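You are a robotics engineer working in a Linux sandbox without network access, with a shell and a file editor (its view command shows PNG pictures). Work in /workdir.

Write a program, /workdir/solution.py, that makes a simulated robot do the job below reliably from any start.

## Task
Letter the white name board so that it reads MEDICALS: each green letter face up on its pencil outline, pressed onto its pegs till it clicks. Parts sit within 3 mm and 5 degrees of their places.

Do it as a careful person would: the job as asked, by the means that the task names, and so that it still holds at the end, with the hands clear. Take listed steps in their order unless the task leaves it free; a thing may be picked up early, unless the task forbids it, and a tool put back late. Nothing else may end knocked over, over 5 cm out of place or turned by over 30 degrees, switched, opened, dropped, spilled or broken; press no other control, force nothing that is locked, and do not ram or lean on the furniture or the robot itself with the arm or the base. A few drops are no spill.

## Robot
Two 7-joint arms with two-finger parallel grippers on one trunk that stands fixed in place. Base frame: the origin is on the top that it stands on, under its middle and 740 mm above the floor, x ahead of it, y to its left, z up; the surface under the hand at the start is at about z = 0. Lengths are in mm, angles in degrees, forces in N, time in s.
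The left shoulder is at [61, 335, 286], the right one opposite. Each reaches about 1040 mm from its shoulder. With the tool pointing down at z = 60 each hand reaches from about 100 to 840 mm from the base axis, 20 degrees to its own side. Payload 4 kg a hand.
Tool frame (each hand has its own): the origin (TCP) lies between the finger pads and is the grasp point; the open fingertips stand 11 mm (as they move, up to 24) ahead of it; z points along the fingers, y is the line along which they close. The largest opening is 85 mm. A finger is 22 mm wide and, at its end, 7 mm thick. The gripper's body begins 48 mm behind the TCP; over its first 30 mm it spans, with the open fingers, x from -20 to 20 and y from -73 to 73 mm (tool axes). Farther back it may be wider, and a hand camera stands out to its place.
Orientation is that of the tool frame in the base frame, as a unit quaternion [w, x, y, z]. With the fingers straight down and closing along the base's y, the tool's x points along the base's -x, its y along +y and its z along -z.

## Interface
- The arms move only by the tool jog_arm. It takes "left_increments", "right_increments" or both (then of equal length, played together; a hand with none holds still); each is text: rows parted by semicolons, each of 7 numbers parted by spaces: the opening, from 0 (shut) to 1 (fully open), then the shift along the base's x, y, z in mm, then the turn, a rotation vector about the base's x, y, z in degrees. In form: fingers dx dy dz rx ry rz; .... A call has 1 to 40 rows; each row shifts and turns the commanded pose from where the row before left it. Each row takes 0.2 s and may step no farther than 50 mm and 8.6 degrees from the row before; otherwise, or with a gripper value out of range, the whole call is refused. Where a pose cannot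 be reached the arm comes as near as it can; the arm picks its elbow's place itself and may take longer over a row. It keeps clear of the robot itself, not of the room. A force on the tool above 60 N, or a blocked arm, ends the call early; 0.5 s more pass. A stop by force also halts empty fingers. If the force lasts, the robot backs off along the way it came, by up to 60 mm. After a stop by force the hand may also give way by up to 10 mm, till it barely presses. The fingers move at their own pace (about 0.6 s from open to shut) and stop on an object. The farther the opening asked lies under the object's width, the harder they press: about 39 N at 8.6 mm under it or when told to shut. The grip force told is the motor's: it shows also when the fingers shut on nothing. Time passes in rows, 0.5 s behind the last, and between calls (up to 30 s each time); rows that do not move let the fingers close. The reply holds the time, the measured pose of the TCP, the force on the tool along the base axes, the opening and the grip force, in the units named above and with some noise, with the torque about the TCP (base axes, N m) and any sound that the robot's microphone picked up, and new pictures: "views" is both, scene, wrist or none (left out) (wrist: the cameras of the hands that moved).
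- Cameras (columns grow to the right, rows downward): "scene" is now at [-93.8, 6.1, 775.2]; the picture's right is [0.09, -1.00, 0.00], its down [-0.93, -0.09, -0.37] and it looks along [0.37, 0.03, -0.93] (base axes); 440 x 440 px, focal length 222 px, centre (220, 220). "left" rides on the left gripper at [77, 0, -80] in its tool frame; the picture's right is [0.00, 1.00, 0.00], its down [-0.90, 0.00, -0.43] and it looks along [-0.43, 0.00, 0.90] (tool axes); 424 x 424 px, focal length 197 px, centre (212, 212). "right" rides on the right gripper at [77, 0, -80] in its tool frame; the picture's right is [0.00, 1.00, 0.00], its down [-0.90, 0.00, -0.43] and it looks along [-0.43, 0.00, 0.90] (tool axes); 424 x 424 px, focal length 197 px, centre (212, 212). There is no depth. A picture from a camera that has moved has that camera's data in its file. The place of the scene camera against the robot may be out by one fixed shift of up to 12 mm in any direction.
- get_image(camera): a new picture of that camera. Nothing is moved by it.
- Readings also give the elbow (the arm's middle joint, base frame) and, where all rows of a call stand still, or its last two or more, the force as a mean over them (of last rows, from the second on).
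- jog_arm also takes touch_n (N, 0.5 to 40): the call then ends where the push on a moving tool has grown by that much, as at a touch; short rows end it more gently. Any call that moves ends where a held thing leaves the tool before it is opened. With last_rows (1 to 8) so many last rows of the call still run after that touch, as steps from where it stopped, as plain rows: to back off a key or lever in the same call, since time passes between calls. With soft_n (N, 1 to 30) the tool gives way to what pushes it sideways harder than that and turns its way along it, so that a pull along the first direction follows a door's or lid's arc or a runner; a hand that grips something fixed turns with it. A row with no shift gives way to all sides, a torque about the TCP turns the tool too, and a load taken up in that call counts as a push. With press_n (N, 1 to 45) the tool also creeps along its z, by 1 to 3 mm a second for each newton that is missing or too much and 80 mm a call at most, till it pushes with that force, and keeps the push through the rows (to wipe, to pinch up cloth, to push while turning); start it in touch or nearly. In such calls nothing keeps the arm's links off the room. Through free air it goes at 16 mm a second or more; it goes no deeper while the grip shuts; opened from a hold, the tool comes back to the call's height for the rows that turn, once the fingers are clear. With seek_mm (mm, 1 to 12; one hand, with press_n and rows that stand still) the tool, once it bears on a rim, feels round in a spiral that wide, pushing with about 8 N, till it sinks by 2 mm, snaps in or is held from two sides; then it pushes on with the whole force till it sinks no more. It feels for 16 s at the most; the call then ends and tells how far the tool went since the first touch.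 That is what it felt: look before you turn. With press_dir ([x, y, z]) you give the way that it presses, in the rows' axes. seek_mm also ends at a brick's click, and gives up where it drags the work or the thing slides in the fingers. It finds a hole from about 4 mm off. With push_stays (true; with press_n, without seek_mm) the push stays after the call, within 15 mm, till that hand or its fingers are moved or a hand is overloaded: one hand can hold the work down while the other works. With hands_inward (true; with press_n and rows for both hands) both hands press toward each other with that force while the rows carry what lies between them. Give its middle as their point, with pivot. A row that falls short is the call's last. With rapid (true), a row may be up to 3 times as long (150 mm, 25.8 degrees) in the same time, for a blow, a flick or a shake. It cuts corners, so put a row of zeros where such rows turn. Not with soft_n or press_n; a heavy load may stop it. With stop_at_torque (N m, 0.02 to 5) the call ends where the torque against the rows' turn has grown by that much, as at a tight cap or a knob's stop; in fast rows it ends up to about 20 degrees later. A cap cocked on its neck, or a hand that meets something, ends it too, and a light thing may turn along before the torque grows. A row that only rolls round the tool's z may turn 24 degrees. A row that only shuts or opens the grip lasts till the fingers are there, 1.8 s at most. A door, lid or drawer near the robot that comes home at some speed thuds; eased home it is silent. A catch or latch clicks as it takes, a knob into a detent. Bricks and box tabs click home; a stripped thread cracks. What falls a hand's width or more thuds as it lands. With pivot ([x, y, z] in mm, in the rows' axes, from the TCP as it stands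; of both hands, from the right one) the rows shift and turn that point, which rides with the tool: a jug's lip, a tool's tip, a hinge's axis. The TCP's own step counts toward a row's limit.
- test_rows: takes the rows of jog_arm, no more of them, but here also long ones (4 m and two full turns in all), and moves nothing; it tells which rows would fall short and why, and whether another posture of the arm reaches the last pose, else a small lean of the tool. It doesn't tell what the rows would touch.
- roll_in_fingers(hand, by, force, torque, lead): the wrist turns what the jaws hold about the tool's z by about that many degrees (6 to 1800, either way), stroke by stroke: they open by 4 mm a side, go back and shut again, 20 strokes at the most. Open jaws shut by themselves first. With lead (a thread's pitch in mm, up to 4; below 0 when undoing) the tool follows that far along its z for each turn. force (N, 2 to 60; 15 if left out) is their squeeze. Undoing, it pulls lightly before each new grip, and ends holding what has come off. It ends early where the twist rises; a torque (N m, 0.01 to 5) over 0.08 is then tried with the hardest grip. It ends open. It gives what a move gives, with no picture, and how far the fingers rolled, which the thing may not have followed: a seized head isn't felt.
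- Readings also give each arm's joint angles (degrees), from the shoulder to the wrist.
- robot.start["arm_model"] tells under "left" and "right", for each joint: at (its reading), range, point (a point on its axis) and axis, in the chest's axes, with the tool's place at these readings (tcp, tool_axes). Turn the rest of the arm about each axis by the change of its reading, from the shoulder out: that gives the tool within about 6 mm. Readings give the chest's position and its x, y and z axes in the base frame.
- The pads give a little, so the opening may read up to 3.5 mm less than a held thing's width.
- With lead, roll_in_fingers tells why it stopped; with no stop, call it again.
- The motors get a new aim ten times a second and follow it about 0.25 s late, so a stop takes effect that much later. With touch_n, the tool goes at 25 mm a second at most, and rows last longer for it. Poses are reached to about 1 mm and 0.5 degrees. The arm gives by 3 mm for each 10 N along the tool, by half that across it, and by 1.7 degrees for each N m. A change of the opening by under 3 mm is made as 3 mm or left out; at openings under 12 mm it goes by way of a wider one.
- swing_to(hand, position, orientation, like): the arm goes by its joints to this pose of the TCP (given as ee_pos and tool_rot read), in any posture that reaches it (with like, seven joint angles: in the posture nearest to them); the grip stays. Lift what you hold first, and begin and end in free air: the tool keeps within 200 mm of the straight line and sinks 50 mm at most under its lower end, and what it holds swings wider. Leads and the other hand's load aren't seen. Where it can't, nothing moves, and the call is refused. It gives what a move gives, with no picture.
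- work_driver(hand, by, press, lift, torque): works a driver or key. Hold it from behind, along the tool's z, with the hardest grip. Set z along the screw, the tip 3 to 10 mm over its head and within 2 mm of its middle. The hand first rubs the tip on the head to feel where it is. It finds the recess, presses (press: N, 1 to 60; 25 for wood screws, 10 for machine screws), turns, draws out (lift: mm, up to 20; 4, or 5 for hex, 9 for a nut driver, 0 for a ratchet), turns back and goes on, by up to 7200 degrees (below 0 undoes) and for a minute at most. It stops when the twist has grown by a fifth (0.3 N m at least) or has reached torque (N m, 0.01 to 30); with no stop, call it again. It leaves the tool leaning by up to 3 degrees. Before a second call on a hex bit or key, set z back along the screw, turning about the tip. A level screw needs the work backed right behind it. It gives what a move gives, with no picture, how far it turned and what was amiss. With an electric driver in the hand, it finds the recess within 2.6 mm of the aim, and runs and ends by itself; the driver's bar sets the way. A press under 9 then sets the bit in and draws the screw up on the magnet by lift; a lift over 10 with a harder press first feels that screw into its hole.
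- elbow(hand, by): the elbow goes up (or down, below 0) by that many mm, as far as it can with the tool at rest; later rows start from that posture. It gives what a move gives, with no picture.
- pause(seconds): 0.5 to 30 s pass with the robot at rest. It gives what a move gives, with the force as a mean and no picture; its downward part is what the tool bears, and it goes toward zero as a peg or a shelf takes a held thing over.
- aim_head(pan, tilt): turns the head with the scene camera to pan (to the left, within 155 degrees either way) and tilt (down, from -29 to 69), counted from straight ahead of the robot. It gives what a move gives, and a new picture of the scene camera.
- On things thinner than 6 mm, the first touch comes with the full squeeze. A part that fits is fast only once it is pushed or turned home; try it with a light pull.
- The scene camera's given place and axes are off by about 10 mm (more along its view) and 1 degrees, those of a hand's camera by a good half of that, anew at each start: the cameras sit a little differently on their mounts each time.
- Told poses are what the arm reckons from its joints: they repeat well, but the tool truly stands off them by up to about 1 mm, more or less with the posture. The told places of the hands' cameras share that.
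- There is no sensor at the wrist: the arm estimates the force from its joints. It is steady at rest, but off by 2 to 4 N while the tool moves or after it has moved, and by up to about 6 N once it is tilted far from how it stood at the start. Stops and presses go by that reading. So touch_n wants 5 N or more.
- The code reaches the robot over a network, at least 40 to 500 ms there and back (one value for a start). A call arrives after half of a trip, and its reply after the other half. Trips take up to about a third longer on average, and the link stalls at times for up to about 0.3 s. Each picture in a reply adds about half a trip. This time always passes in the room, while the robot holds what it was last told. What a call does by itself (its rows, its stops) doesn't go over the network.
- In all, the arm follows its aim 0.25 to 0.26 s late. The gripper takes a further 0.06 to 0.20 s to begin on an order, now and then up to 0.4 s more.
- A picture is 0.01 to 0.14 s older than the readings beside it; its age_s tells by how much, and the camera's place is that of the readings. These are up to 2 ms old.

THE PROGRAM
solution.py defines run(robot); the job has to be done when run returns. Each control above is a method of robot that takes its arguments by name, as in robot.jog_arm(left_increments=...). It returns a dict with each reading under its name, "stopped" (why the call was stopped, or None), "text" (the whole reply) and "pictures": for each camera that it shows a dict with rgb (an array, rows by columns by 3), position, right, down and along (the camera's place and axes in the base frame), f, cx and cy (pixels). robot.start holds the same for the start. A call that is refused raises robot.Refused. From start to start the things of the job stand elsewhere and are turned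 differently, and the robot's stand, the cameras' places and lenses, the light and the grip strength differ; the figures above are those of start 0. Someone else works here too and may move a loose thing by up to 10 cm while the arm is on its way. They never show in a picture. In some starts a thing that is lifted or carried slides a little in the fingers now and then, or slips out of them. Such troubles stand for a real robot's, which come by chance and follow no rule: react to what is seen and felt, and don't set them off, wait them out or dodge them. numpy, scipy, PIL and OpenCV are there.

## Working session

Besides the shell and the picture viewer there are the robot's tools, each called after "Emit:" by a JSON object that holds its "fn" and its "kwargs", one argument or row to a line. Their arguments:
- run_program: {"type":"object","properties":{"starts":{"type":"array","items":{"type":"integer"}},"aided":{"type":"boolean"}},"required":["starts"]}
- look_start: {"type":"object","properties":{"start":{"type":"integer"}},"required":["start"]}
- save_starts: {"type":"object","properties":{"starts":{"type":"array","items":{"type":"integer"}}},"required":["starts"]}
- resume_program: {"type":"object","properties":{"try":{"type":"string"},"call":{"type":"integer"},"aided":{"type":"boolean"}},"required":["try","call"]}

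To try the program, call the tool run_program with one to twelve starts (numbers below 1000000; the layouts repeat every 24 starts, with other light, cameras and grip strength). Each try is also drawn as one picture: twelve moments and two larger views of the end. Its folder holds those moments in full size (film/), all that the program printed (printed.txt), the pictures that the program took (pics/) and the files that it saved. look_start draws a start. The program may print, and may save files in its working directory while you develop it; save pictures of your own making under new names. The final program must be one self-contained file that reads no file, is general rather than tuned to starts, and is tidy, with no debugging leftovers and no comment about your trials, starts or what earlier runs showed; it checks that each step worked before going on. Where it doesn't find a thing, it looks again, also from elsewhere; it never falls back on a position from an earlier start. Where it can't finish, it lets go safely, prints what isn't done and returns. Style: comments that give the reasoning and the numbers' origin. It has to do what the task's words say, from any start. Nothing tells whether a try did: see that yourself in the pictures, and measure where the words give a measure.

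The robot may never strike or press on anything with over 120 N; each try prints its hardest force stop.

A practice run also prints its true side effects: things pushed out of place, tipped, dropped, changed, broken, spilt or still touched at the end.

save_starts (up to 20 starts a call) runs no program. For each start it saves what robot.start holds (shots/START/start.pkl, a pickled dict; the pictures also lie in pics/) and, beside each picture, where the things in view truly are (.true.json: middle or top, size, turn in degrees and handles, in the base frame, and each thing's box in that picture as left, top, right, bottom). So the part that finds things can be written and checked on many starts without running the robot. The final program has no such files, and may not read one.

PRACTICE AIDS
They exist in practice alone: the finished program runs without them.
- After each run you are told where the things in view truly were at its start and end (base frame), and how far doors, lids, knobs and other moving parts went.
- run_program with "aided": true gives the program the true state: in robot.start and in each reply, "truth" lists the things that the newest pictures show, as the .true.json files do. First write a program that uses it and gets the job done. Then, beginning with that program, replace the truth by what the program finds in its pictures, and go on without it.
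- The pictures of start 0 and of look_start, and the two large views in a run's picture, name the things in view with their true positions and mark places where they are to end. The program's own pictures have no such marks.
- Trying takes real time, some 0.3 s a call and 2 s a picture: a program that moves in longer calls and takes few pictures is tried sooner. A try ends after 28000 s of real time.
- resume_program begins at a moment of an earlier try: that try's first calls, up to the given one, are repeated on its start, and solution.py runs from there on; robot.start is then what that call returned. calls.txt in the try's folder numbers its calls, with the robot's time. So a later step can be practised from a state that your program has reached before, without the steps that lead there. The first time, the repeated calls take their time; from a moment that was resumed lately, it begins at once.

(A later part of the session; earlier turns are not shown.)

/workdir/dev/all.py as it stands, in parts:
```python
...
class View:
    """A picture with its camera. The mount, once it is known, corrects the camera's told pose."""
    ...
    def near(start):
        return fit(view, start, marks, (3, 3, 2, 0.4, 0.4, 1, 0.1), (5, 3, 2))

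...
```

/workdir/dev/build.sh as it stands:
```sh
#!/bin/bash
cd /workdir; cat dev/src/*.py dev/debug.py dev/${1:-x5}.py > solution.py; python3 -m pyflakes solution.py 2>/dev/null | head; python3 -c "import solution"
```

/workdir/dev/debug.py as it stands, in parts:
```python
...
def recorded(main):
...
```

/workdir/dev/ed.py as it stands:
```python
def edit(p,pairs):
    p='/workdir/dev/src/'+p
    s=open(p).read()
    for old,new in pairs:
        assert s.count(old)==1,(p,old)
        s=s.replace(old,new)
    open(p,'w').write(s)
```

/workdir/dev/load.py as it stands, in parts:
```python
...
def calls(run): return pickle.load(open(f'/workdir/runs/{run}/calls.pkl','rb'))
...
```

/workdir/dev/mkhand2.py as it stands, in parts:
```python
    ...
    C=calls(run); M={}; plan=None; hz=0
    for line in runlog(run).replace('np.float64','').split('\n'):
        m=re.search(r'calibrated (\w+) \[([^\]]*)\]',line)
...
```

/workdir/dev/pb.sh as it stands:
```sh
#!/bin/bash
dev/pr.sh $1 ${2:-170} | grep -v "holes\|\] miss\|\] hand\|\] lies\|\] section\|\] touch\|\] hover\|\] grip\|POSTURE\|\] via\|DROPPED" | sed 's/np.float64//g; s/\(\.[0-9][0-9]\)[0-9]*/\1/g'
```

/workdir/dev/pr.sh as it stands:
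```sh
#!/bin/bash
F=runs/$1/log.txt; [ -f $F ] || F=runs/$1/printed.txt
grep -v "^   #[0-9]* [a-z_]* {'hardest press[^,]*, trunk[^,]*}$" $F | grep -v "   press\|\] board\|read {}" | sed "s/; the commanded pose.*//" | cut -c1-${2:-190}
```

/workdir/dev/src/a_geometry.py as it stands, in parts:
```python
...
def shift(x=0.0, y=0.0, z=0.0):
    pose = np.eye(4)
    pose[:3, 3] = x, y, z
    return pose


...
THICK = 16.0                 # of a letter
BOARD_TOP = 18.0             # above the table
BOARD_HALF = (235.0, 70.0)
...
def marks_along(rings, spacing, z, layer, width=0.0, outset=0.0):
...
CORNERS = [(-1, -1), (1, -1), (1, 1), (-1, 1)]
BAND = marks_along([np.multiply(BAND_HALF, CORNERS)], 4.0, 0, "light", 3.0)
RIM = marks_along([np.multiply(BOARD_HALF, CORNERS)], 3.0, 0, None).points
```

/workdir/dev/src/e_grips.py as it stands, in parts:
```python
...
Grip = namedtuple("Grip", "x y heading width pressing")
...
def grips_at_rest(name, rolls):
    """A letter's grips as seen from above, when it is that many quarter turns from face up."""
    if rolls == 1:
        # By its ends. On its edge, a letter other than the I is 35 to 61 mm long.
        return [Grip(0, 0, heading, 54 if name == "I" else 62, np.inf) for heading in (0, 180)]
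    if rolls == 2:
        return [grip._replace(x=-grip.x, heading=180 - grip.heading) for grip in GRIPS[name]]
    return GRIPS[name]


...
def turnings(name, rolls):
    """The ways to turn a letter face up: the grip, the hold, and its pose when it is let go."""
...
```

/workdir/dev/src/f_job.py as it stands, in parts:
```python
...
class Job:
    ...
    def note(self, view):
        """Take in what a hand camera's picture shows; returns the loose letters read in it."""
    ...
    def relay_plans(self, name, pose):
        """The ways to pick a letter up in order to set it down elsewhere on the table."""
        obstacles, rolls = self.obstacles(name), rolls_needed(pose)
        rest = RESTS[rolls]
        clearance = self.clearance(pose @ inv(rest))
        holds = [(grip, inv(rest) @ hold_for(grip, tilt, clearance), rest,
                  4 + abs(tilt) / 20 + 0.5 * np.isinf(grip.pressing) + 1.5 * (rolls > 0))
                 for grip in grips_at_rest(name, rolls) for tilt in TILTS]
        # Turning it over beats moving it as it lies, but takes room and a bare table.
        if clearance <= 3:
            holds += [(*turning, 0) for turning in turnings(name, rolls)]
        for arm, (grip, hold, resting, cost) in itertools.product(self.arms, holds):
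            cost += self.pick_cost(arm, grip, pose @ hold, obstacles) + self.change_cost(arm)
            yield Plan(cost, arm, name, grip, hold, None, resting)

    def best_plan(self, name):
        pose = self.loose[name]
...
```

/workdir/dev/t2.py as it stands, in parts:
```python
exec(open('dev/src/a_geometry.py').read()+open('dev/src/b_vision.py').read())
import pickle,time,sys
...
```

```bash
cd /workdir; dev/pb.sh 023_start103 200 | grep -v "press \|\] board" | head -230
```

```text
[5 t17] leads [[314.0, -327.0], [433.0, -254.0], [597.0, -235.0], [372.0, -171.0], [371.0, -80.0], [456.0, -66.0], [349.0, 8.0], [401.0, 126.0], [347.0, 265.0], [194.0, -656.0]]
[7 t22] BOARD [-0.77 -2.09 10.99 -0.24  0.75 -1.77]
[9 t27] BOARD [ 1.32 -5.45 12.43 -0.93  0.3  -0.07]
[11 t33] BOARD [ 9.71  7.92 10.89  0.44  0.26 -0.13]
[11 t33] calibrated right [ 1.9  -3.02  9.22  0.5   0.86 -0.33] [215.6  -39.15  18.    -0.    -0.   -91.14] 0.25
[11 t33] read {'A': ([378.9, -85.0, 0.0], 0), 'D': ([463.4, -70.3, 0.0], 0), 'S': ([352.3, 3.2, 0.0], 0)}
[13 t39] read {'I': ([319.9, -327.2, 6.2], 90), 'C': ([439.1, -257.6, 0.0], 0), 'E': ([376.6, -175.8, 0.0], 0)}
[13 t39] PLAN C right 0.2 Grip(x=2.5, y=0, heading=180, width=54, pressing=0) True tilt 0
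[16 t44] read {'C': ([439.2, -257.8, 0.0], 0)}
   #20 swing_to {'stopped': 'stopped (right hand): the held thing left the tool
Trouble: the right hand lost its letter
[24 t61] read {'A': ([379.0, -84.9, 0.0], 0), 'C': ([221.5, -64.9, 18.0], 0), 'S': ([352.2, 3.3, 0.0], 0)}
[27 t69] BOARD [-1.67  2.94 10.61  0.32  0.4   0.08]
[29 t74] BOARD [-0.98 -4.29 11.18 -0.45  0.63 -0.02]
[31 t82] BOARD [ 5.6   2.67 11.25  0.44 -0.34  0.01]
[31 t82] calibrated left [ 2.3  -6.72  7.42  0.46 -0.5   0.32] [216.29 -40.79  18.    -0.    -0.   -91.56] 0.36
[31 t82] read {'E': ([376.8, -178.0, 0.0], 0), 'A': ([379.2, -87.6, 0.0], 0), 'D': ([463.5, -73.7, 0.0], 0), 'C': ([222.1, -66.6, 18.0], 0), 'S': ([353.1, 0.7, 0.0], 0)}
[31 t82] read {'S': ([353.0, 0.8, 0.0], 0)}
[31 t82] PLAN C left 0.23 Grip(x=2.5, y=0, heading=0, width=54, pressing=0) True tilt 0
[34 t90] read {'C': ([221.5, -66.6, 18.0], 0)}
   #48 jog_arm {'heard': 'snap'}
[52 t119] PLAN D left 0.12 Grip(x=-7, y=0, heading=0, width=54, pressing=0) True tilt 0
[55 t124] read {'D': ([463.9, -72.4, 0.0], 0)}
   #59 swing_to {'stopped': 'stopped (left hand): the held thing left the tool
Trouble: the left hand lost its letter
[63 t140] read {'A': ([379.0, -87.6, 0.0], 0)}
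[65 t147] read {'E': ([376.9, -177.5, 0.0], 0), 'S': ([354.3, 3.2, 0.0], 0), 'I': ([302.6, -34.1, 6.2], 90)}
[67 t154] read {'E': ([376.6, -177.7, 0.0], 0), 'A': ([379.0, -87.4, 0.0], 0)}
[69 t160] read {'A': ([379.6, -86.8, 0.0], 0), 'S': ([355.1, 3.2, 0.0], 0)}
[69 t160] footprint [313.83 -35.84   0.  ] 135.0 12.72 38.89
[69 t160] PLAN A left 0.45 Grip(x=-9, y=0, heading=0, width=54, pressing=0) True tilt 0
[72 t172] read {'E': ([376.1, -177.0, 0.0], 0), 'A': ([378.4, -86.7, 0.0], 0)}
   #76 swing_to {'stopped': 'stopped (left hand): the held thing left the tool
Trouble: the left hand lost its letter
[80 t189] read {'E': ([377.0, -178.4, 0.0], 0)}
[82 t196] read {'A': ([238.6, -93.2, 18.0], 0)}
[82 t196] PLAN A right 5.33 Grip(x=(2.21), y=(-3.82), heading=210, width=(60.31), pressing=inf) False tilt 0
[86 t209] read {'A': ([238.0, -92.1, 18.0], 0)}
[89 t218] spot [425. -75.   0.] -200.0
[94 t228] down [-0.01  0.09 -0.03 -0.1  -0.12  0.21]
[96 t232] PLAN A right 0.94 Grip(x=-9, y=0, heading=180, width=54, pressing=0) True tilt 0
[99 t236] read {'A': ([426.0, -75.5, 0.0], 0)}
   #112 jog_arm {'heard': 'snap'}
[119 t273] read {'I': ([319.8, -327.4, 6.2], 90), 'E': ([376.6, -175.8, 0.0], 0)}
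[119 t273] PLAN I right 3.0 Grip(x=0, y=0, heading=0, width=54, pressing=inf) False tilt 60
[122 t278] read {'I': ([319.7, -327.3, 6.2], 90)}
[125 t285] spot [ 525. -350.    0.] -40.00
[133 t304] down [ 0.4  -0.18  1.   -0.1   0.2   0.08]
[135 t307] PLAN I right 0.0 Grip(x=0, y=0, heading=0, width=54, pressing=0) True tilt 0
[139 t316] read {'I': ([524.8, -350.0, 0.0], 0)}
   #151 jog_arm {'heard': 'snap'}
[158 t349] read {'S': ([353.5, 4.3, 0.0], 0)}
[161 t356] read {'M': ([404.1, 120.5, 0.0], 0), 'L': ([347.7, 268.7, 0.0], 0)}
[161 t356] PLAN L left 1.0 Grip(x=-9, y=0, heading=0, width=54, pressing=0) True tilt 0
   #178 jog_arm {'heard': 'snap'}
[182 t395] PLAN M right 1.4 Grip(x=0, y=0, heading=90, width=52, pressing=0) True tilt 0
[186 t404] read {'M': ([403.1, 121.7, 0.0], 0)}
   #201 jog_arm {'heard': 'snap'}
[205 t440] PLAN E right 0.14 Grip(x=-2, y=0, heading=180, width=54, pressing=0) True tilt 0
[208 t446] read {'E': ([376.6, -175.6, 0.0], 0)}
   #221 jog_arm {'heard': 'snap'}
[225 t477] PLAN S right 4.5 Grip(x=(0.0), y=(0.0), heading=210, width=(52.87), pressing=inf) False tilt 0
[228 t483] read {'S': ([353.5, 4.4, 0.0], 0)}
[231 t492] spot [425. -25.   0.] -220.0
   #235 jog_arm {'stopped': 'stopped in row 8 (right hand): the held thing left the tool
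Trouble: the S slipped out of the fingers
   #237 jog_arm {'stopped': 'stopped in row 3 (right hand): the held thing left the tool
[241 t506] read {'S': ([424.3, -16.6, 0.0], 0)}
[241 t506] PLAN S left 1.76 Grip(x=0, y=0, heading=180, width=54, pressing=0) True tilt 0
[245 t514] read {'S': ([425.4, -18.1, 0.0], 0)}
Trouble: the fingers didn't close on the S
[252 t529] read {'S': ([453.0, -67.6, 0.0], 0)}
[252 t529] PLAN S left 1.26 Grip(x=0, y=0, heading=180, width=54, pressing=0) True tilt 0
[255 t533] read {'S': ([453.0, -67.6, 0.0], 0)}
   #258 jog_arm {'stopped': 'stopped in row 5 (left hand): the held thing left the tool
Trouble: the S slipped out of the fingers
[263 t547] read {'S': ([453.3, -67.9, 0.0], 0)}
[263 t547] PLAN S left 1.96 Grip(x=0, y=0, heading=180, width=54, pressing=0) True tilt 0
[266 t551] read {'S': ([453.2, -68.1, 0.0], 0)}
   #270 swing_to {'stopped': 'stopped (left hand): the held thing left the tool
Trouble: the left hand lost its letter
[276 t571] read {'S': ([437.0, -11.3, 0.0], 0)}
[276 t571] PLAN S left 1.85 Grip(x=0, y=0, heading=180, width=54, pressing=0) True tilt 0
[279 t575] read {'S': ([436.7, -11.5, 0.0], 0)}
   #295 jog_arm {'heard': 'snap'}
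[299 t608] PLAN D right 23.62 Grip(x=0, y=0, heading=0, width=62, pressing=inf) False tilt 60
Trouble: the right hand didn't get where it was sent
[314 t645] footprint [307.53 -37.98   0.  ] 135.0 16.26 44.54
[314 t645] PLAN D right 26.08 Grip(x=0, y=0, heading=0, width=62, pressing=inf) False tilt 90
Trouble: the right hand didn't get where it was sent
[328 t678] footprint [307.5  -37.87   0.  ] 134.99 16.97 44.54
[328 t678] PLAN D right 26.15 Grip(x=0, y=0, heading=180, width=62, pressing=inf) False tilt -90
Trouble: the right hand didn't get where it was sent
[342 t721] footprint [307.85 -37.49   0.  ] 135.0 16.26 43.84
[342 t721] PLAN D left 26.64 Grip(x=0, y=0, heading=180, width=62, pressing=inf) False tilt -90
Trouble: the left hand didn't get where it was sent
[357 t758] footprint [310.9  -36.05   0.  ] 129.80 16.38 37.77
[357 t758] PLAN D left 27.03 Grip(x=0, y=0, heading=180, width=62, pressing=inf) False tilt -70
Trouble: the left hand didn't get where it was sent
[371 t792] footprint [310.53 -36.55   0.  ] 139.76 14.62 38.28
[371 t792] PLAN D left 27.04 Grip(x=0, y=0, heading=180, width=62, pressing=inf) False tilt -70
Trouble: the left hand didn't get where it was sent
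[385 t826] footprint [310.39 -35.76   0.  ] 135.0 16.26 38.18
[385 t826] PLAN D right 27.32 Grip(x=0, y=0, heading=0, width=62, pressing=inf) False tilt 60
Trouble: the right hand didn't get where it was sent
[400 t864] footprint [308.16 -37.42   0.  ] 135.0 16.26 43.84
[400 t864] PLAN D right 27.02 Grip(x=0, y=0, heading=180, width=62, pressing=inf) False tilt -70
Trouble: the right hand didn't get where it was sent
[414 t902] footprint [307.65 -37.78   0.  ] 135.0 16.97 43.13
[414 t902] PLAN D right 27.75 Grip(x=0, y=0, heading=0, width=62, pressing=inf) False tilt 70
Trouble: the right hand didn't get where it was sent
[428 t939] footprint [307.9  -37.42   0.  ] 132.70 16.61 43.74
[428 t939] PLAN D right 27.79 Grip(x=0, y=0, heading=180, width=62, pressing=inf) False tilt -70
Trouble: the right hand didn't get where it was sent
[442 t984] footprint [308.1  -37.65   0.  ] 132.70 16.84 44.54
[442 t984] PLAN D right 28.22 Grip(x=0, y=0, heading=180, width=62, pressing=inf) False tilt -52
Trouble: the right hand didn't get where it was sent
[456 t1021] footprint [307.86 -37.61   0.  ] 132.27 16.81 43.92
[456 t1021] PLAN D left 28.74 Grip(x=0, y=0, heading=0, width=62, pressing=inf) False tilt 70
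Trouble: the left hand didn't get where it was sent
[471 t1068] footprint [310.32 -35.74   0.  ] 135.0 16.26 36.06
[471 t1068] PLAN D left 28.13 Grip(x=0, y=0, heading=180, width=62, pressing=inf) False tilt -52
Trouble: the left hand didn't get where it was sent
[485 t1103] footprint [310.28 -36.4    0.  ] 133.26 15.84 38.03
[485 t1103] PLAN D left 29.73 Grip(x=0, y=0, heading=180, width=62, pressing=inf) False tilt -90
Trouble: the left hand didn't get where it was sent
[499 t1136] footprint [311.51 -35.93   0.  ] 136.73 14.69 36.79
[499 t1136] PLAN D left 28.22 Grip(x=0, y=0, heading=180, width=62, pressing=inf) False tilt -58
Trouble: the left hand didn't get where it was sent
[513 t1173] footprint [310.59 -36.56   0.  ] 139.39 15.94 38.83
[513 t1173] PLAN D right 29.27 Grip(x=0, y=0, heading=180, width=62, pressing=inf) False tilt -58
Trouble: the right hand didn't get where it was sent
[528 t1221] footprint [307.57 -37.46   0.  ] 134.99 16.26 43.13
[528 t1221] PLAN D right 29.57 Grip(x=0, y=0, heading=0, width=62, pressing=inf) False tilt 46
Trouble: the right hand didn't get where it was sent
[542 t1260] footprint [307.8  -37.26   0.  ] 131.98 17.31 43.18
[542 t1260] PLAN D right 29.76 Grip(x=0, y=0, heading=0, width=62, pressing=inf) False tilt 90
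Trouble: the right hand didn't get where it was sent
[556 t1293] footprint [308.09 -37.36   0.  ] 132.51 16.70 43.86
[556 t1293] PLAN D right 29.87 Grip(x=0, y=0, heading=180, width=62, pressing=inf) False tilt -90
Trouble: the right hand didn't get where it was sent
[570 t1335] footprint [308.53 -37.38   0.  ] 137.29 16.84 44.48
[570 t1335] PLAN D right 30.43 Grip(x=0, y=0, heading=0, width=62, pressing=inf) False tilt 60
Trouble: the right hand didn't get where it was sent
[584 t1368] footprint [307.42 -38.15   0.  ] 135.0 16.26 45.25
[584 t1368] PLAN D right 30.3 Grip(x=0, y=0, heading=180, width=62, pressing=inf) False tilt -36
Trouble: the right hand didn't get where it was sent
[598 t1416] footprint [308.07 -37.75   0.  ] 132.70 16.22 43.86
[598 t1416] PLAN D right 30.73 Grip(x=0, y=0, heading=180, width=62, pressing=inf) False tilt -70
Trouble: the right hand didn't get where it was sent
[612 t1454] footprint [307.99 -38.11   0.  ] 134.99 16.26 44.54
[612 t1454] PLAN D left 31.34 Grip(x=0, y=0, heading=180, width=62, pressing=inf) False tilt -70
Trouble: the left hand didn't get where it was sent
[627 t1491] footprint [310.84 -36.55   0.  ] 137.29 15.93 37.64
[627 t1491] PLAN D left 31.36 Grip(x=0, y=0, heading=0, width=62, pressing=inf) False tilt 80
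Trouble: the left hand didn't get where it was sent
[641 t1540] footprint [310.36 -37.09   0.  ] 131.63 16.02 37.45
[641 t1540] PLAN D left 30.73 Grip(x=0, y=0, heading=180, width=62, pressing=inf) False tilt -70
Trouble: the left hand didn't get where it was sent
[655 t1574] footprint [309.93 -35.93   0.  ] 135.0 16.26 38.18
[655 t1574] PLAN D left 31.83 Grip(x=0, y=0, heading=180, width=62, pressing=inf) False tilt -52
Trouble: the left hand didn't get where it was sent
[669 t1608] footprint [310.55 -36.44   0.  ] 135.0 16.26 36.06
[669 t1608] PLAN D right 32.04 Grip(x=0, y=0, heading=0, width=62, pressing=inf) False tilt 70
Trouble: the right hand didn't get where it was sent
[684 t1654] footprint [308.42 -36.02   0.  ] 135.0 16.26 38.89
[684 t1654] PLAN D right 31.9 Grip(x=0, y=0, heading=180, width=62, pressing=inf) False tilt -52
Trouble: the right hand didn't get where it was sent
[698 t1690] footprint [307.73 -37.34   0.  ] 132.51 17.20 43.86
[698 t1690] PLAN D right 31.49 Grip(x=0, y=0, heading=180, width=62, pressing=inf) False tilt -70
Trouble: the right hand didn't get where it was sent
[712 t1736] footprint [307.67 -38.     0.  ] 135.0 16.97 43.84
[712 t1736] PLAN D right 33.27 Grip(x=0, y=0, heading=0, width=62, pressing=inf) False tilt 46
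Trouble: the right hand didn't get where it was sent
[726 t1775] footprint [307.99 -37.42   0.  ] 135.0 15.55 43.84
[726 t1775] PLAN D right 33.48 Grip(x=0, y=0, heading=0, width=62, pressing=inf) False tilt 90
Trouble: the right hand didn't get where it was sent
[740 t1809] footprint [308.09 -37.59   0.  ] 132.27 16.68 43.58
[740 t1809] PLAN D right 33.57 Grip(x=0, y=0, heading=180, width=62, pressing=inf) False tilt -90
Trouble: the right hand didn't get where it was sent
[754 t1851] footprint [307.97 -37.3    0.  ] 135.0 15.55 43.84
[754 t1851] PLAN D left 34.03 Grip(x=0, y=0, heading=180, width=62, pressing=inf) False tilt -90
Trouble: the left hand didn't get where it was sent
[769 t1888] footprint [310.65 -36.54   0.  ] 139.08 14.71 38.38
[769 t1888] PLAN D left 31.87 Grip(x=0, y=0, heading=180, width=62, pressing=inf) False tilt -58
Trouble: the left hand didn't get where it was sent
[783 t1925] footprint [309.75 -35.84   0.  ] 135.0 16.26 38.18
[783 t1925] PLAN D left 34.44 Grip(x=0, y=0, heading=180, width=62, pressing=inf) False tilt -70
Trouble: the left hand didn't get where it was sent
[797 t1958] footprint [310.17 -36.77   0.  ] 135.0 14.84 38.89
[797 t1958] PLAN D right 34.72 Grip(x=0, y=0, heading=0, width=62, pressing=inf) False tilt 60
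Trouble: the right hand didn't get where it was sent
[812 t1996] footprint [307.45 -37.74   0.  ] 135.0 16.97 44.54
[812 t1996] PLAN D right 34.42 Grip(x=0, y=0, heading=180, width=62, pressing=inf) False tilt -70
Trouble: the right hand didn't get where it was sent
[826 t2034] footprint [308.34 -36.09   0.  ] 130.60 16.16 39.80
[826 t2034] PLAN D right 33.94 Grip(x=0, y=0, heading=180, width=62, pressing=inf) False tilt -46
Trouble: the right hand didn't get where it was sent
[840 t2082] footprint [308.49 -37.48   0.  ] 137.12 16.69 43.86
[840 t2082] PLAN D right 35.15 Grip(x=0, y=0, heading=0, width=62, pressing=inf) False tilt 70
Trouble: the right hand didn't get where it was sent
[854 t2118] footprint [307.38 -37.68   0.  ] 135.0 16.26 43.84
[854 t2118] PLAN D right 35.6 Grip(x=0, y=0, heading=180, width=62, pressing=inf) False tilt -52
Trouble: the right hand didn't get where it was sent
[868 t2155] footprint [307.9  -37.77   0.  ] 135.0 16.97 43.13
[868 t2155] PLAN D left 35.75 Grip(x=0, y=0, heading=0, width=62, pressing=inf) False tilt 80
Trouble: the left hand didn't get where it was sent
[897 t2233] leads [[597.0, -235.0], [314.0, -31.0], [207.0, -663.0], [221.0, 110.0], [217.0, -40.0], [213.0, -190.0]]
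[909 t2263] footprint [310.77 -35.5    0.  ] 135.0 14.14 33.94
[909 t2263] PLAN D left 36.13 Grip(x=0, y=0, heading=180, width=62, pressing=inf) False tilt -52
Trouble: the left hand didn't get where it was sent
[924 t2304] footprint [311.85 -35.75   0.  ] 136.84 14.40 36.88
[924 t2304] PLAN D left 35.62 Grip(x=0, y=0, heading=180, width=62, pressing=inf) False tilt -58
Trouble: the left hand didn't get where it was sent
[938 t2344] footprint [311.16 -36.38   0.  ] 136.73 15.07 36.79
[938 t2344] PLAN D left 37.13 Grip(x=0, y=0, heading=180, width=62, pressing=inf) False tilt -90
Trouble: the left hand didn't get where it was sent
[952 t2381] footprint [311.72 -35.64   0.  ] 138.81 14.11 35.93
[952 t2381] PLAN D right 32.96 Grip(x=0, y=0, heading=180, width=62, pressing=inf) False tilt -58
Trouble: the right hand didn't get where it was sent
[967 t2434] footprint [311.89 -34.53   0.  ] 140.19 14.59 32.90
[967 t2434] PLAN D right 32.35 Grip(x=0, y=0, heading=0, width=62, pressing=inf) False tilt 58
Trouble: the right hand didn't get where it was sent
[981 t2472] footprint [312.89 -35.22   0.  ] 145.30 14.16 34.97
[981 t2472] PLAN D right 26.5 Grip(x=0, y=0, heading=180, width=62, pressing=inf) False tilt -80
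Trouble: the right hand didn't get where it was sent
[995 t2517] footprint [312.47 -34.78   0.  ] 141.34 14.36 34.35
[995 t2517] PLAN D right 30.59 Grip(x=0, y=0, heading=180, width=62, pressing=inf) False tilt -80
Trouble: the right hand didn't get where it was sent
[1009 t2565] footprint [312.02 -34.12   0.  ] 140.19 15.23 34.31
```

View /workdir/runs/023_start103/film.png

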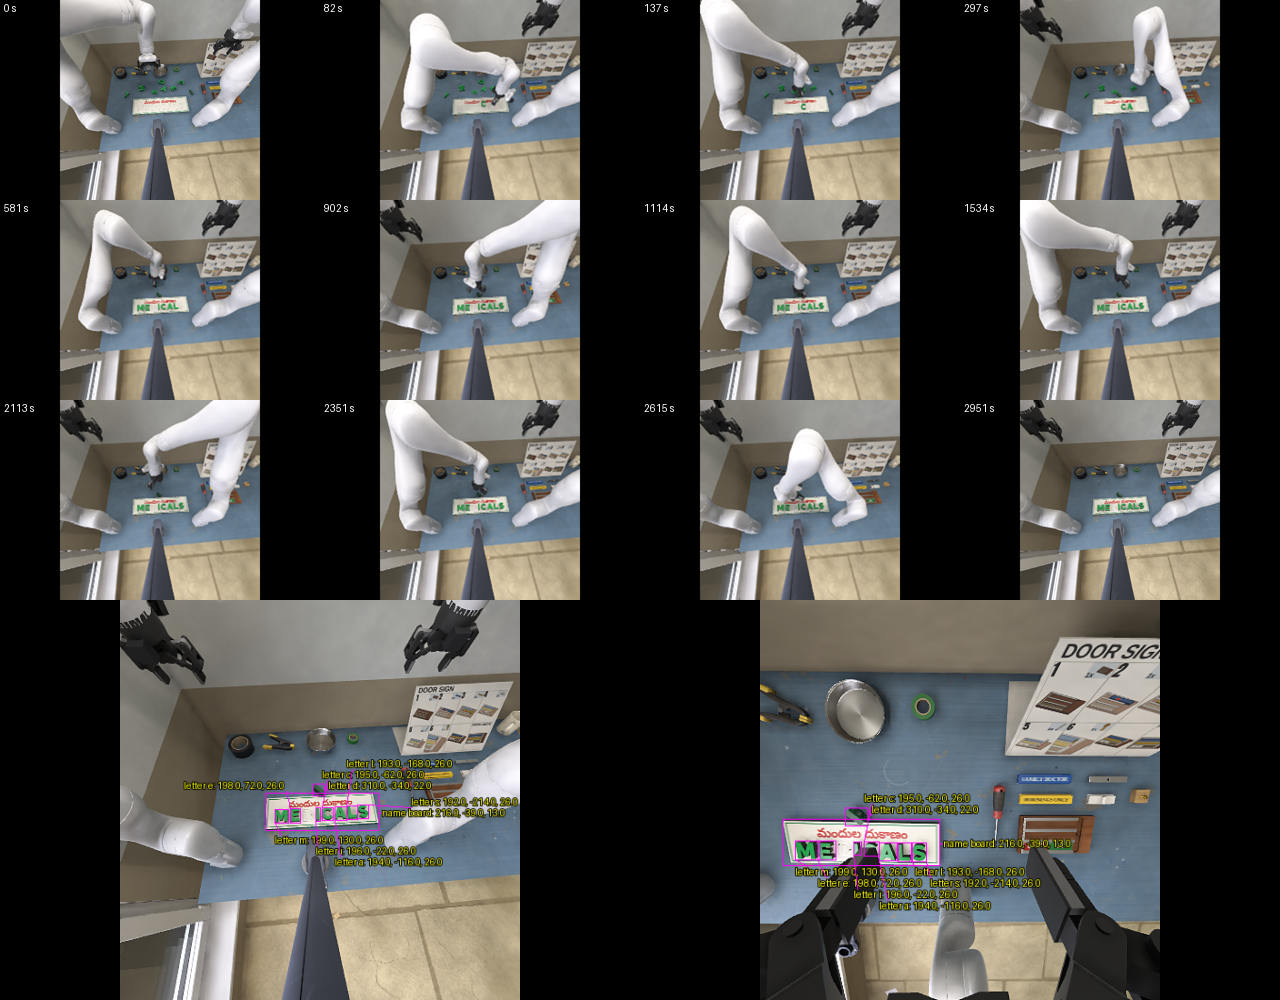

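```bash
cd /workdir; python3 - <<'E'
exec(open('/workdir/dev/ed.py').read())
edit('a_geometry.py',[("""RIM = marks_along([np.multiply(BOARD_HALF, CORNERS)], 3.0, 0, None).points
""","""RIM = marks_along([np.subtract(BOARD_HALF, inset) * CORNERS for inset in (0, 15)], 3, 0, None).points
""")])
edit('e_grips.py',[("""        # By its ends. On its edge, a letter other than the I is 35 to 61 mm long.
        return [Grip(0, 0, heading, 54 if name == "I" else 62, np.inf) for heading in (0, 180)]
""","""        # By its ends, or by face and back. On its edge, a letter other than the I is up to 61 mm long.
        ends = 54 if name == "I" else 62
        return [Grip(0, 0, heading, THICK if heading % 180 else ends, np.inf)
                for heading in (0, 90, 180, 270)]
""")])
edit('f_job.py',[("""            holds += [(*turning, 0) for turning in turnings(name, rolls)]
""","""            holds += [(*turning, 0) for turning in turnings(name, rolls)]
        if rolls == 1 and name != "I":
            # On its edge it is tall enough to be gripped higher than the board, should that be near.
            holds += [(grip, shift(-BOARD_TOP - 2) @ hold, resting, cost + 2)
                      for grip, hold, resting, cost in holds]
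""")])
E
cat > dev/x7.py <<'E'
_survey = Job.survey
def survey(self):
    _survey(self)
    if self.surveys == 1:
        p = np.array([313.0, -35, 10])
        self.released['D'] = p
        self.greenery = [g for g in self.greenery if norm(g - p) > 50]
Job.survey = survey
run = recorded(run)
E
dev/build.sh x7; sed -n 295,302p runs/023_start103/calls.txt | cut -c1-150
```

```text
295 603.8 s jog_arm
296 605.2 s jog_arm
297 606.9 s jog_arm
298 608.5 s jog_arm
299 608.6 s get_image
300 612.8 s swing_to
301 616.7 s swing_to
302 618.3 s jog_arm
```

Emit:
{"fn": "resume_program", "kwargs": {
  "try": "023_start103",
  "call": 299
}}

```text
start 103: the program ran to its end; ended at 769 s after 113 calls; force stops 0; side effects: none; picture: runs/024_start103/film.png
truly, at the start (base frame, mm): name board middle [215.0, -39.0, 13.0], turned -91.0 degrees; letter m middle [403.0, 122.0, 8.0], turned 8.0 degrees; letter e middle [377.0, -175.0, 8.0], turned -155.0 degrees; letter d middle [463.0, -71.0, 8.0], turned -27.0 degrees; letter i middle [322.0, -334.0, 7.0], turned -74.0 degrees; letter c middle [439.0, -257.0, 8.0], turned 172.0 degrees; letter a middle [378.0, -85.0, 8.0], turned -118.0 degrees; letter l middle [346.0, 270.0, 8.0], turned 46.0 degrees; letter s middle [352.0, 3.0, 8.0], turned -26.0 degrees; cross screwdriver middle [298.0, -455.0, 15.0], turned -180.0 degrees; steel parts dish middle [590.0, -70.0, 21.0], turned 90.0 degrees; name slat middle [418.0, -590.0, 6.0], turned -90.0 degrees; hours slat middle [356.0, -600.0, 6.0], turned -90.0 degrees; leaflet middle [582.0, -680.0, 133.0], turned -90.0 degrees; spring clamp middle [620.0, 131.0, 12.0], turned -110.0 degrees; door sign board middle [243.0, -640.0, 12.0], turned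 -90.0 degrees
truly, at the end (base frame, mm): name board middle [216.0, -39.0, 13.0], turned -91.0 degrees; letter m middle [199.0, 130.0, 26.0], turned -91.0 degrees; letter e middle [198.0, 72.0, 26.0], turned -91.0 degrees; letter d middle [310.0, -34.0, 22.0], turned 46.0 degrees; letter i middle [196.0, -22.0, 26.0], turned -91.0 degrees; letter c middle [195.0, -62.0, 26.0], turned -91.0 degrees; letter a middle [194.0, -116.0, 26.0], turned -92.0 degrees; letter l middle [193.0, -168.0, 26.0], turned -91.0 degrees; letter s middle [192.0, -214.0, 26.0], turned -91.0 degrees
Not done: M E D I C A L S | troubles 21 ["amera doesn't find the board", "didn't get where it was sent"]
```

```bash
cd /workdir; dev/pb.sh 024_start103 200 | head -70
```

```text
[5 t614] leads [[597.0, -235.0], [314.0, -31.0], [194.0, -684.0]]
   REFUSED swing_to it found no way there; nothing moved [237.84, 13.82, 226.96]
   REFUSED swing_to it found no way there; nothing moved [237.84, 13.82, 226.96]
   REFUSED swing_to it found no way there; nothing moved [311.64, -23.56, 286.39]
Trouble: the right hand didn't get where it was sent
[11 t620] BOARD None
Trouble: the hand camera doesn't find the board
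[17 t631] leads [[597.0, -236.0], [315.0, -30.0], [192.0, -656.0], [182.0, 202.0], [210.0, 110.0], [210.0, -40.0], [210.0, -190.0]]
   REFUSED swing_to it found no way there; nothing moved [261.73, 60.02, 204.15]
   REFUSED swing_to it found no way there; nothing moved [261.73, 60.02, 204.15]
   REFUSED swing_to it found no way there; nothing moved [356.84, -11.14, 276.63]
Trouble: the right hand didn't get where it was sent
   REFUSED swing_to it found no way there; nothing moved [261.02, -7.30, 226.96]
   REFUSED swing_to it found no way there; nothing moved [261.02, -7.30, 226.96]
   REFUSED swing_to it found no way there; nothing moved [306.94, -21.54, 255.39]
Trouble: the right hand didn't get where it was sent
   REFUSED swing_to it found no way there; nothing moved [207.19, 20.53, 226.96]
   REFUSED swing_to it found no way there; nothing moved [281.57, -2.84, 255.39]
Trouble: the right hand didn't get where it was sent
[29 t641] BOARD None
Trouble: the hand camera doesn't find the board
[35 t652] leads [[597.0, -235.0], [315.0, -31.0], [193.0, -656.0], [181.0, 202.0], [210.0, 110.0], [210.0, -40.0], [210.0, -190.0]]
[37 t656] BOARD None
Trouble: the hand camera doesn't find the board
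[43 t666] leads [[597.0, -235.0], [315.0, -30.0], [193.0, -655.0], [181.0, 202.0], [210.0, 110.0], [210.0, -40.0], [210.0, -190.0]]
   REFUSED swing_to it found no way there; nothing moved [304.82, 20.75, 204.15]
   REFUSED swing_to it found no way there; nothing moved [304.82, 20.75, 204.15]
   REFUSED swing_to it found no way there; nothing moved [304.82, 20.75, 204.15]
   REFUSED swing_to it found no way there; nothing moved [346.63, -10.82, 239.62]
Trouble: the right hand didn't get where it was sent
   REFUSED swing_to it found no way there; nothing moved [204.79, 72.49, 204.15]
   REFUSED swing_to it found no way there; nothing moved [301.71, 23.40, 238.78]
Trouble: the right hand didn't get where it was sent
   REFUSED swing_to it found no way there; nothing moved [270.53, -37.19, 226.96]
   REFUSED swing_to it found no way there; nothing moved [270.53, -37.19, 226.96]
   REFUSED swing_to it found no way there; nothing moved [298.99, -35.46, 238.82]
Trouble: the right hand didn't get where it was sent
   REFUSED swing_to it found no way there; nothing moved [177.30, 11.02, 226.96]
   REFUSED swing_to it found no way there; nothing moved [253.58, -3.81, 238.82]
Trouble: the right hand didn't get where it was sent
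   REFUSED swing_to it found no way there; nothing moved [225.81, -39.26, 234.99]
   REFUSED swing_to it found no way there; nothing moved [274.43, -35.57, 242.51]
Trouble: the right hand didn't get where it was sent
[61 t682] BOARD None
Trouble: the hand camera doesn't find the board
[67 t694] leads [[597.0, -235.0], [314.0, -30.0], [193.0, -656.0], [183.0, 202.0], [210.0, 110.0], [210.0, -40.0], [210.0, -190.0]]
[69 t697] BOARD None
Trouble: the hand camera doesn't find the board
[75 t707] leads [[597.0, -236.0], [314.0, -30.0], [192.0, -655.0], [182.0, 202.0], [210.0, 110.0], [210.0, -40.0], [210.0, -190.0]]
[77 t714] BOARD None
Trouble: the hand camera doesn't find the board
[83 t730] leads [[597.0, -235.0], [314.0, -31.0], [193.0, -656.0], [182.0, 202.0], [210.0, 110.0], [210.0, -40.0], [210.0, -190.0]]
   REFUSED swing_to it found no way there; nothing moved [263.82, -67.84, 226.96]
   REFUSED swing_to it found no way there; nothing moved [263.82, -67.84, 226.96]
   REFUSED swing_to it found no way there; nothing moved [263.82, -67.84, 226.96]
   REFUSED swing_to it found no way there; nothing moved [302.15, -83.81, 255.03]
Trouble: the right hand didn't get where it was sent
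[91 t738] BOARD None
Trouble: the hand camera doesn't find the board
[97 t748] leads [[598.0, -235.0], [314.0, -31.0], [195.0, -656.0], [183.0, 202.0], [210.0, 110.0], [210.0, -40.0], [210.0, -190.0]]
   REFUSED swing_to it found no way there; nothing moved [224.06, -47.27, 234.99]
   REFUSED swing_to it found no way there; nothing moved [224.06, -47.27, 234.99]
   REFUSED swing_to it found no way there; nothing moved [307.35, -83.85, 288.97]
Trouble: the right hand didn't get where it was sent
   REFUSED swing_to it found no way there; nothing moved [195.93, -32.72, 234.99]
   REFUSED swing_to it found no way there; nothing moved [291.71, -75.91, 284.84]
Trouble: the right hand didn't get where it was sent
   REFUSED swing_to it found no way there; nothing moved [156.17, -12.15, 226.96]
   REFUSED swing_to it found no way there; nothing moved [278.86, -54.52, 284.60]
Trouble: the right hand didn't get where it was sent
```

```bash
cd /workdir; cat > dev/x7.py <<'E'
_survey = Job.survey
def survey(self):
    if self.surveys == 0:
        first = pickle.load(open('/workdir/dev/first103.pkl', 'rb'))
        for camera in first['pictures']: self.room.note(View(first, camera), None)
        self.seated = set('MEICALS'); self.pressed = set('MEICALS')
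    _survey(self)
    if self.surveys == 1:
        p = np.array([313.0, -35, 10])
        self.released['D'] = p
        self.greenery = [g for g in self.greenery if norm(g - p) > 50]
Job.survey = survey
run = recorded(run)
E
python3 - <<'E'
import pickle
c=pickle.load(open('/workdir/runs/023_start103/calls.pkl','rb'))
pickle.dump(c[0][2],open('/workdir/dev/first103.pkl','wb'))
E
dev/build.sh x7
```

```text
(no output)
```

Emit:
{"fn": "resume_program", "kwargs": {
  "try": "023_start103",
  "call": 299
}}

```text
start 103: the program ran to its end; ended at 1269 s after 260 calls; force stops 0; side effects: bench dish was pushed out of place; picture: runs/025_start103/film.png
truly, at the start (base frame, mm): name board middle [215.0, -39.0, 13.0], turned -91.0 degrees; letter m middle [403.0, 122.0, 8.0], turned 8.0 degrees; letter e middle [377.0, -175.0, 8.0], turned -155.0 degrees; letter d middle [463.0, -71.0, 8.0], turned -27.0 degrees; letter i middle [322.0, -334.0, 7.0], turned -74.0 degrees; letter c middle [439.0, -257.0, 8.0], turned 172.0 degrees; letter a middle [378.0, -85.0, 8.0], turned -118.0 degrees; letter l middle [346.0, 270.0, 8.0], turned 46.0 degrees; letter s middle [352.0, 3.0, 8.0], turned -26.0 degrees; cross screwdriver middle [298.0, -455.0, 15.0], turned -180.0 degrees; steel parts dish middle [590.0, -70.0, 21.0], turned 90.0 degrees; name slat middle [418.0, -590.0, 6.0], turned -90.0 degrees; hours slat middle [356.0, -600.0, 6.0], turned -90.0 degrees; leaflet middle [582.0, -680.0, 133.0], turned -90.0 degrees; spring clamp middle [620.0, 131.0, 12.0], turned -110.0 degrees; door sign board middle [243.0, -640.0, 12.0], turned -90.0 degrees
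truly, at the end (base frame, mm): name board middle [216.0, -39.0, 13.0], turned -91.0 degrees; letter m middle [199.0, 130.0, 26.0], turned -91.0 degrees; letter e middle [198.0, 72.0, 26.0], turned -91.0 degrees; letter d middle [197.0, 19.0, 26.0], turned -91.0 degrees; letter i middle [196.0, -22.0, 26.0], turned -91.0 degrees; letter c middle [195.0, -62.0, 26.0], turned -91.0 degrees; letter a middle [194.0, -116.0, 26.0], turned -92.0 degrees; letter l middle [193.0, -168.0, 26.0], turned -91.0 degrees; letter s middle [192.0, -214.0, 26.0], turned -91.0 degrees
The board reads MEDICALS. | troubles 17 ['D slipped out of the fingers', "didn't get where it was sent", 'e right hand lost its letter', "ingers didn't close on the D"]
```

```bash
cd /workdir; dev/pr.sh 025_start103 200 | grep -v "press \|\] board\|holes\|section\|\] lies\|\] via" | sed 's/np.float64//g; s/\(\.[0-9][0-9]\)[0-9]*/\1/g' | head -150
```

```text
[5 t614] leads [[597.0, -235.0], [314.0, -31.0], [195.0, -657.0], [183.0, 202.0]]
[8 t620] BOARD [ 4.32  3.3  10.71  0.3   0.44 -1.04]
[10 t624] BOARD [-1.02 -4.09 11.45 -0.46  0.61 -0.  ]
[12 t632] BOARD [ 5.26  2.87 10.98  0.46 -0.26  0.02]
[12 t632] calibrated left [ 0.99 -6.14  7.59  0.46 -0.3   0.09] [216.51 -40.75  18.    -0.    -0.   -91.24] 0.35
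[25 t665] BOARD [-6.95  3.12 10.6  -0.16  0.29 -0.5 ]
[27 t670] BOARD [ 1.76 -5.64 12.3  -0.91  0.44 -0.04]
[29 t676] BOARD [ 9.47  8.   11.07  0.51  0.32 -0.13]
[29 t676] calibrated right [ 1.71 -2.97  9.17  0.53  0.9  -0.27] [215.78 -39.53  18.    -0.    -0.   -91.16] 0.34
[40 t695] leads [[597.0, -235.0], [315.0, -31.0], [207.0, -662.0], [219.0, 110.0], [216.0, -40.0], [213.0, -190.0]]
[52 t726] footprint [307.01 -38.25   0.  ] 133.26 16.19 42.96
[52 t726] PLAN D right 2.01 Grip(x=0, y=0, heading=0, width=62, pressing=inf) False tilt 60
[55 t731] hover D [0. 0. 0. 0. 0. 0.]
[57 t738] grip D 55.6 62
[58 t740] spot [475.  75.   0.] 20.0
[61 t748] hand D 0.03 0.03 1.00 [-0. -0.  0. -0. -0.  0.]
[61 t748] hand D 0.15 0.17 1.00 [-2.68  3.56 -0.59 -0.03  1.38  0.34]
[61 t748] hand D 0.12 0.05 1.00 [ 0.81 -0.36 -0.23 -0.03  4.33 -2.82]
   #62 jog_arm {'stopped': 'stopped in row 2 (right hand): the held thing left the tool
Trouble: the D slipped out of the fingers
[69 t765] read {'D': ([468.1, 62.4, 16.0], 180)}
[69 t765] PLAN D right 0.12 Grip(x=(0.04), y=(2.49e-18), heading=-90, width=(43.75), pressing=inf) False tilt 38
[72 t772] read {'D': ([468.1, 61.7, 16.0], 180)}
[72 t772] hover D [ 0.04 -0.66  0.    0.    0.    0.08]
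[74 t778] grip D 44.0 43.75
[75 t779] spot [481.21  60.67  43.18] -30.00
   #79 swing_to {'stopped': 'stopped (right hand): the held thing left the tool
   POSTURE [ 26.2  53.3  -0.7 131.5  36.4 -76.1  14.2] [ 23.48  60.91   0.   134.41  36.54 -96.33   9.1 ]
Trouble: the right hand lost its letter
[84 t804] read {'D': ([550.9, 28.4, 0.0], 0)}
[84 t804] PLAN D right 0.03 Grip(x=-7, y=0, heading=180, width=54, pressing=0) True tilt 0
[87 t810] hover D [-0.38 -0.21  0.    0.    0.    0.13]
Trouble: the right hand didn't get where it was sent
[96 t834] read {'D': ([550.6, 28.0, 0.0], 0)}
[96 t834] PLAN D left 1.71 Grip(x=-7, y=0, heading=180, width=54, pressing=0) True tilt 0
[100 t844] read {'D': ([551.2, 27.8, 0.0], 0)}
[100 t844] hover D [ 0.63 -0.22  0.    0.    0.   -0.2 ]
Trouble: the left hand didn't get where it was sent
[105 t854] read {'D': ([550.8, 27.6, 0.0], 0)}
[105 t854] PLAN D left 1.21 Grip(x=-7, y=0, heading=0, width=54, pressing=0) True tilt 0
[108 t868] read {'D': ([551.1, 27.7, 0.0], 0)}
[108 t868] hover D [ 0.26  0.12  0.    0.    0.   -0.17]
Trouble: the left hand didn't get where it was sent
[113 t886] read {'D': ([550.7, 27.4, 0.0], 0)}
[113 t886] PLAN D right 2.56 Grip(x=-7, y=0, heading=0, width=54, pressing=0) True tilt 0
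[117 t900] read {'D': ([550.1, 28.3, 0.0], 0)}
[117 t900] hover D [-0.66  0.83  0.    0.    0.   -1.13]
Trouble: the right hand didn't get where it was sent
[122 t912] read {'D': ([549.0, 36.1, 0.0], 0)}
[122 t912] PLAN D right 2.71 Grip(x=-7, y=0, heading=180, width=54, pressing=0) True tilt 20
[125 t921] hover D [ 0.47 -0.14  0.    0.    0.   -0.11]
Trouble: the right hand didn't get where it was sent
[130 t934] read {'D': ([549.3, 36.0, 0.0], 0)}
[130 t934] PLAN D left 3.0 Grip(x=-7, y=0, heading=0, width=54, pressing=0) True tilt -20
[134 t947] read {'D': ([550.1, 35.2, 0.0], 0)}
[134 t947] hover D [ 0.77 -0.75  0.    0.    0.   -0.08]
[136 t954] grip D 25.6 54
Trouble: the fingers didn't close on the D
[143 t980] read {'D': ([553.2, 12.0, 0.0], 0)}
[143 t980] PLAN D left 3.13 Grip(x=-7, y=0, heading=0, width=54, pressing=0) True tilt -20
[146 t986] read {'D': ([552.9, 11.8, 0.0], 0)}
[146 t986] hover D [-0.22 -0.2   0.    0.    0.   -0.26]
Trouble: the left hand didn't get where it was sent
[151 t1004] read {'D': ([551.8, 13.7, 0.0], 0)}
[151 t1004] PLAN D right 1.62 Grip(x=-7, y=0, heading=180, width=54, pressing=0) True tilt -10
[155 t1014] read {'D': ([551.2, 14.8, 0.0], 0)}
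[155 t1014] hover D [-0.67  1.1   0.    0.    0.    0.26]
Trouble: the right hand didn't get where it was sent
[160 t1027] read {'D': ([550.4, 16.7, 0.0], 0)}
[160 t1027] PLAN D left 2.33 Grip(x=-7, y=0, heading=180, width=54, pressing=0) True tilt -10
[164 t1036] read {'D': ([551.6, 16.5, 0.0], 0)}
[164 t1036] hover D [ 1.19 -0.17  0.    0.    0.   -0.35]
Trouble: the left hand didn't get where it was sent
[169 t1046] read {'D': ([551.4, 16.1, 0.0], 0)}
[169 t1046] PLAN D left 2.51 Grip(x=-7, y=0, heading=0, width=54, pressing=0) True tilt 10
[172 t1060] read {'D': ([551.6, 16.0, 0.0], 0)}
[172 t1060] hover D [ 0.23 -0.05  0.    0.    0.    0.75]
Trouble: the left hand didn't get where it was sent
[177 t1080] read {'D': ([551.2, 16.1, 0.0], 0)}
[177 t1080] PLAN D right 3.07 Grip(x=-7, y=0, heading=0, width=54, pressing=0) True tilt -10
[181 t1094] read {'D': ([550.5, 16.8, 0.0], 0)}
[181 t1094] hover D [-0.69  0.75  0.    0.    0.   -0.  ]
Trouble: the right hand didn't get where it was sent
[186 t1106] read {'D': ([550.6, 16.9, 0.0], 0)}
[186 t1106] PLAN D right 4.5 Grip(x=(-2.04), y=(3.54), heading=210, width=(58.23), pressing=inf) False tilt 0
[189 t1112] hover D [-0.21  0.22  0.    0.    0.   -0.26]
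Trouble: the right hand didn't get where it was sent
[194 t1124] read {'D': ([549.9, 19.2, 0.0], 0)}
[194 t1124] PLAN D left 3.65 Grip(x=-7, y=0, heading=0, width=54, pressing=0) True tilt -10
[198 t1138] read {'D': ([550.9, 18.3, 0.0], 0)}
[198 t1138] hover D [ 0.94 -0.94  0.    0.    0.   -0.1 ]
Trouble: the left hand didn't get where it was sent
[203 t1156] read {'D': ([550.5, 18.5, 0.0], 0)}
[203 t1156] PLAN D right 4.33 Grip(x=-7, y=0, heading=180, width=54, pressing=0) True tilt 0
[207 t1166] hover D [-0.15  0.6   0.    0.    0.   -0.13]
Trouble: the right hand didn't get where it was sent
[212 t1180] read {'D': ([549.6, 19.5, 0.0], 0)}
[212 t1180] PLAN D right 4.51 Grip(x=(-3.21), y=(3.21), heading=225, width=(56.92), pressing=inf) False tilt 0
[215 t1185] hover D [ 0.07 -0.    0.    0.    0.   -0.12]
Trouble: the right hand didn't get where it was sent
[220 t1194] read {'D': ([549.8, 19.4, 0.0], 0)}
[220 t1194] PLAN D right 4.51 Grip(x=(-0.04), y=(2.49e-18), heading=270, width=(43.75), pressing=inf) False tilt 0
[223 t1198] read {'D': ([549.7, 19.7, 0.0], 0)}
[223 t1198] hover D [-0.11  0.25  0.    0.    0.    0.08]
[225 t1205] grip D 44.0 43.75
[226 t1206] spot [500.  25.   0.] -200.0
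[228 t1209] hand D 0.98 0.96 1.00 [ 0.    0.38  0.63 -0.   -0.   -0.  ]
[231 t1216] down [ 0.1  -0.06  0.45  0.16 -0.03  0.3 ]
[233 t1220] PLAN D right 0.03 Grip(x=-7, y=0, heading=180, width=54, pressing=0) True tilt 0
[236 t1226] read {'D': ([500.4, 25.0, 0.0], 0)}
[236 t1226] hover D [ 0.42 -0.05  0.    0.    0.    0.35]
[238 t1232] grip D 54.0 54
[241 t1239] hand D 0.96 0.93 0.85 [-0.  0.  0.  0. -0.  0.]
[241 t1239] miss D [  0.75   0.77 -43.73  -0.16   0.03  -0.01]
[243 t1242] hand D 1.00 0.99 0.91 [-0.    0.    0.59  0.    0.    0.  ]
[243 t1242] miss D [ 0.22 -0.02  0.29 -0.17 -0.01  0.17]
[245 t1247] touch D [ 0.18  0.32  1.31  0.17  0.01 -0.17] 0.0
   #250 jog_arm {'heard': 'snap'}
The board reads MEDICALS.
```

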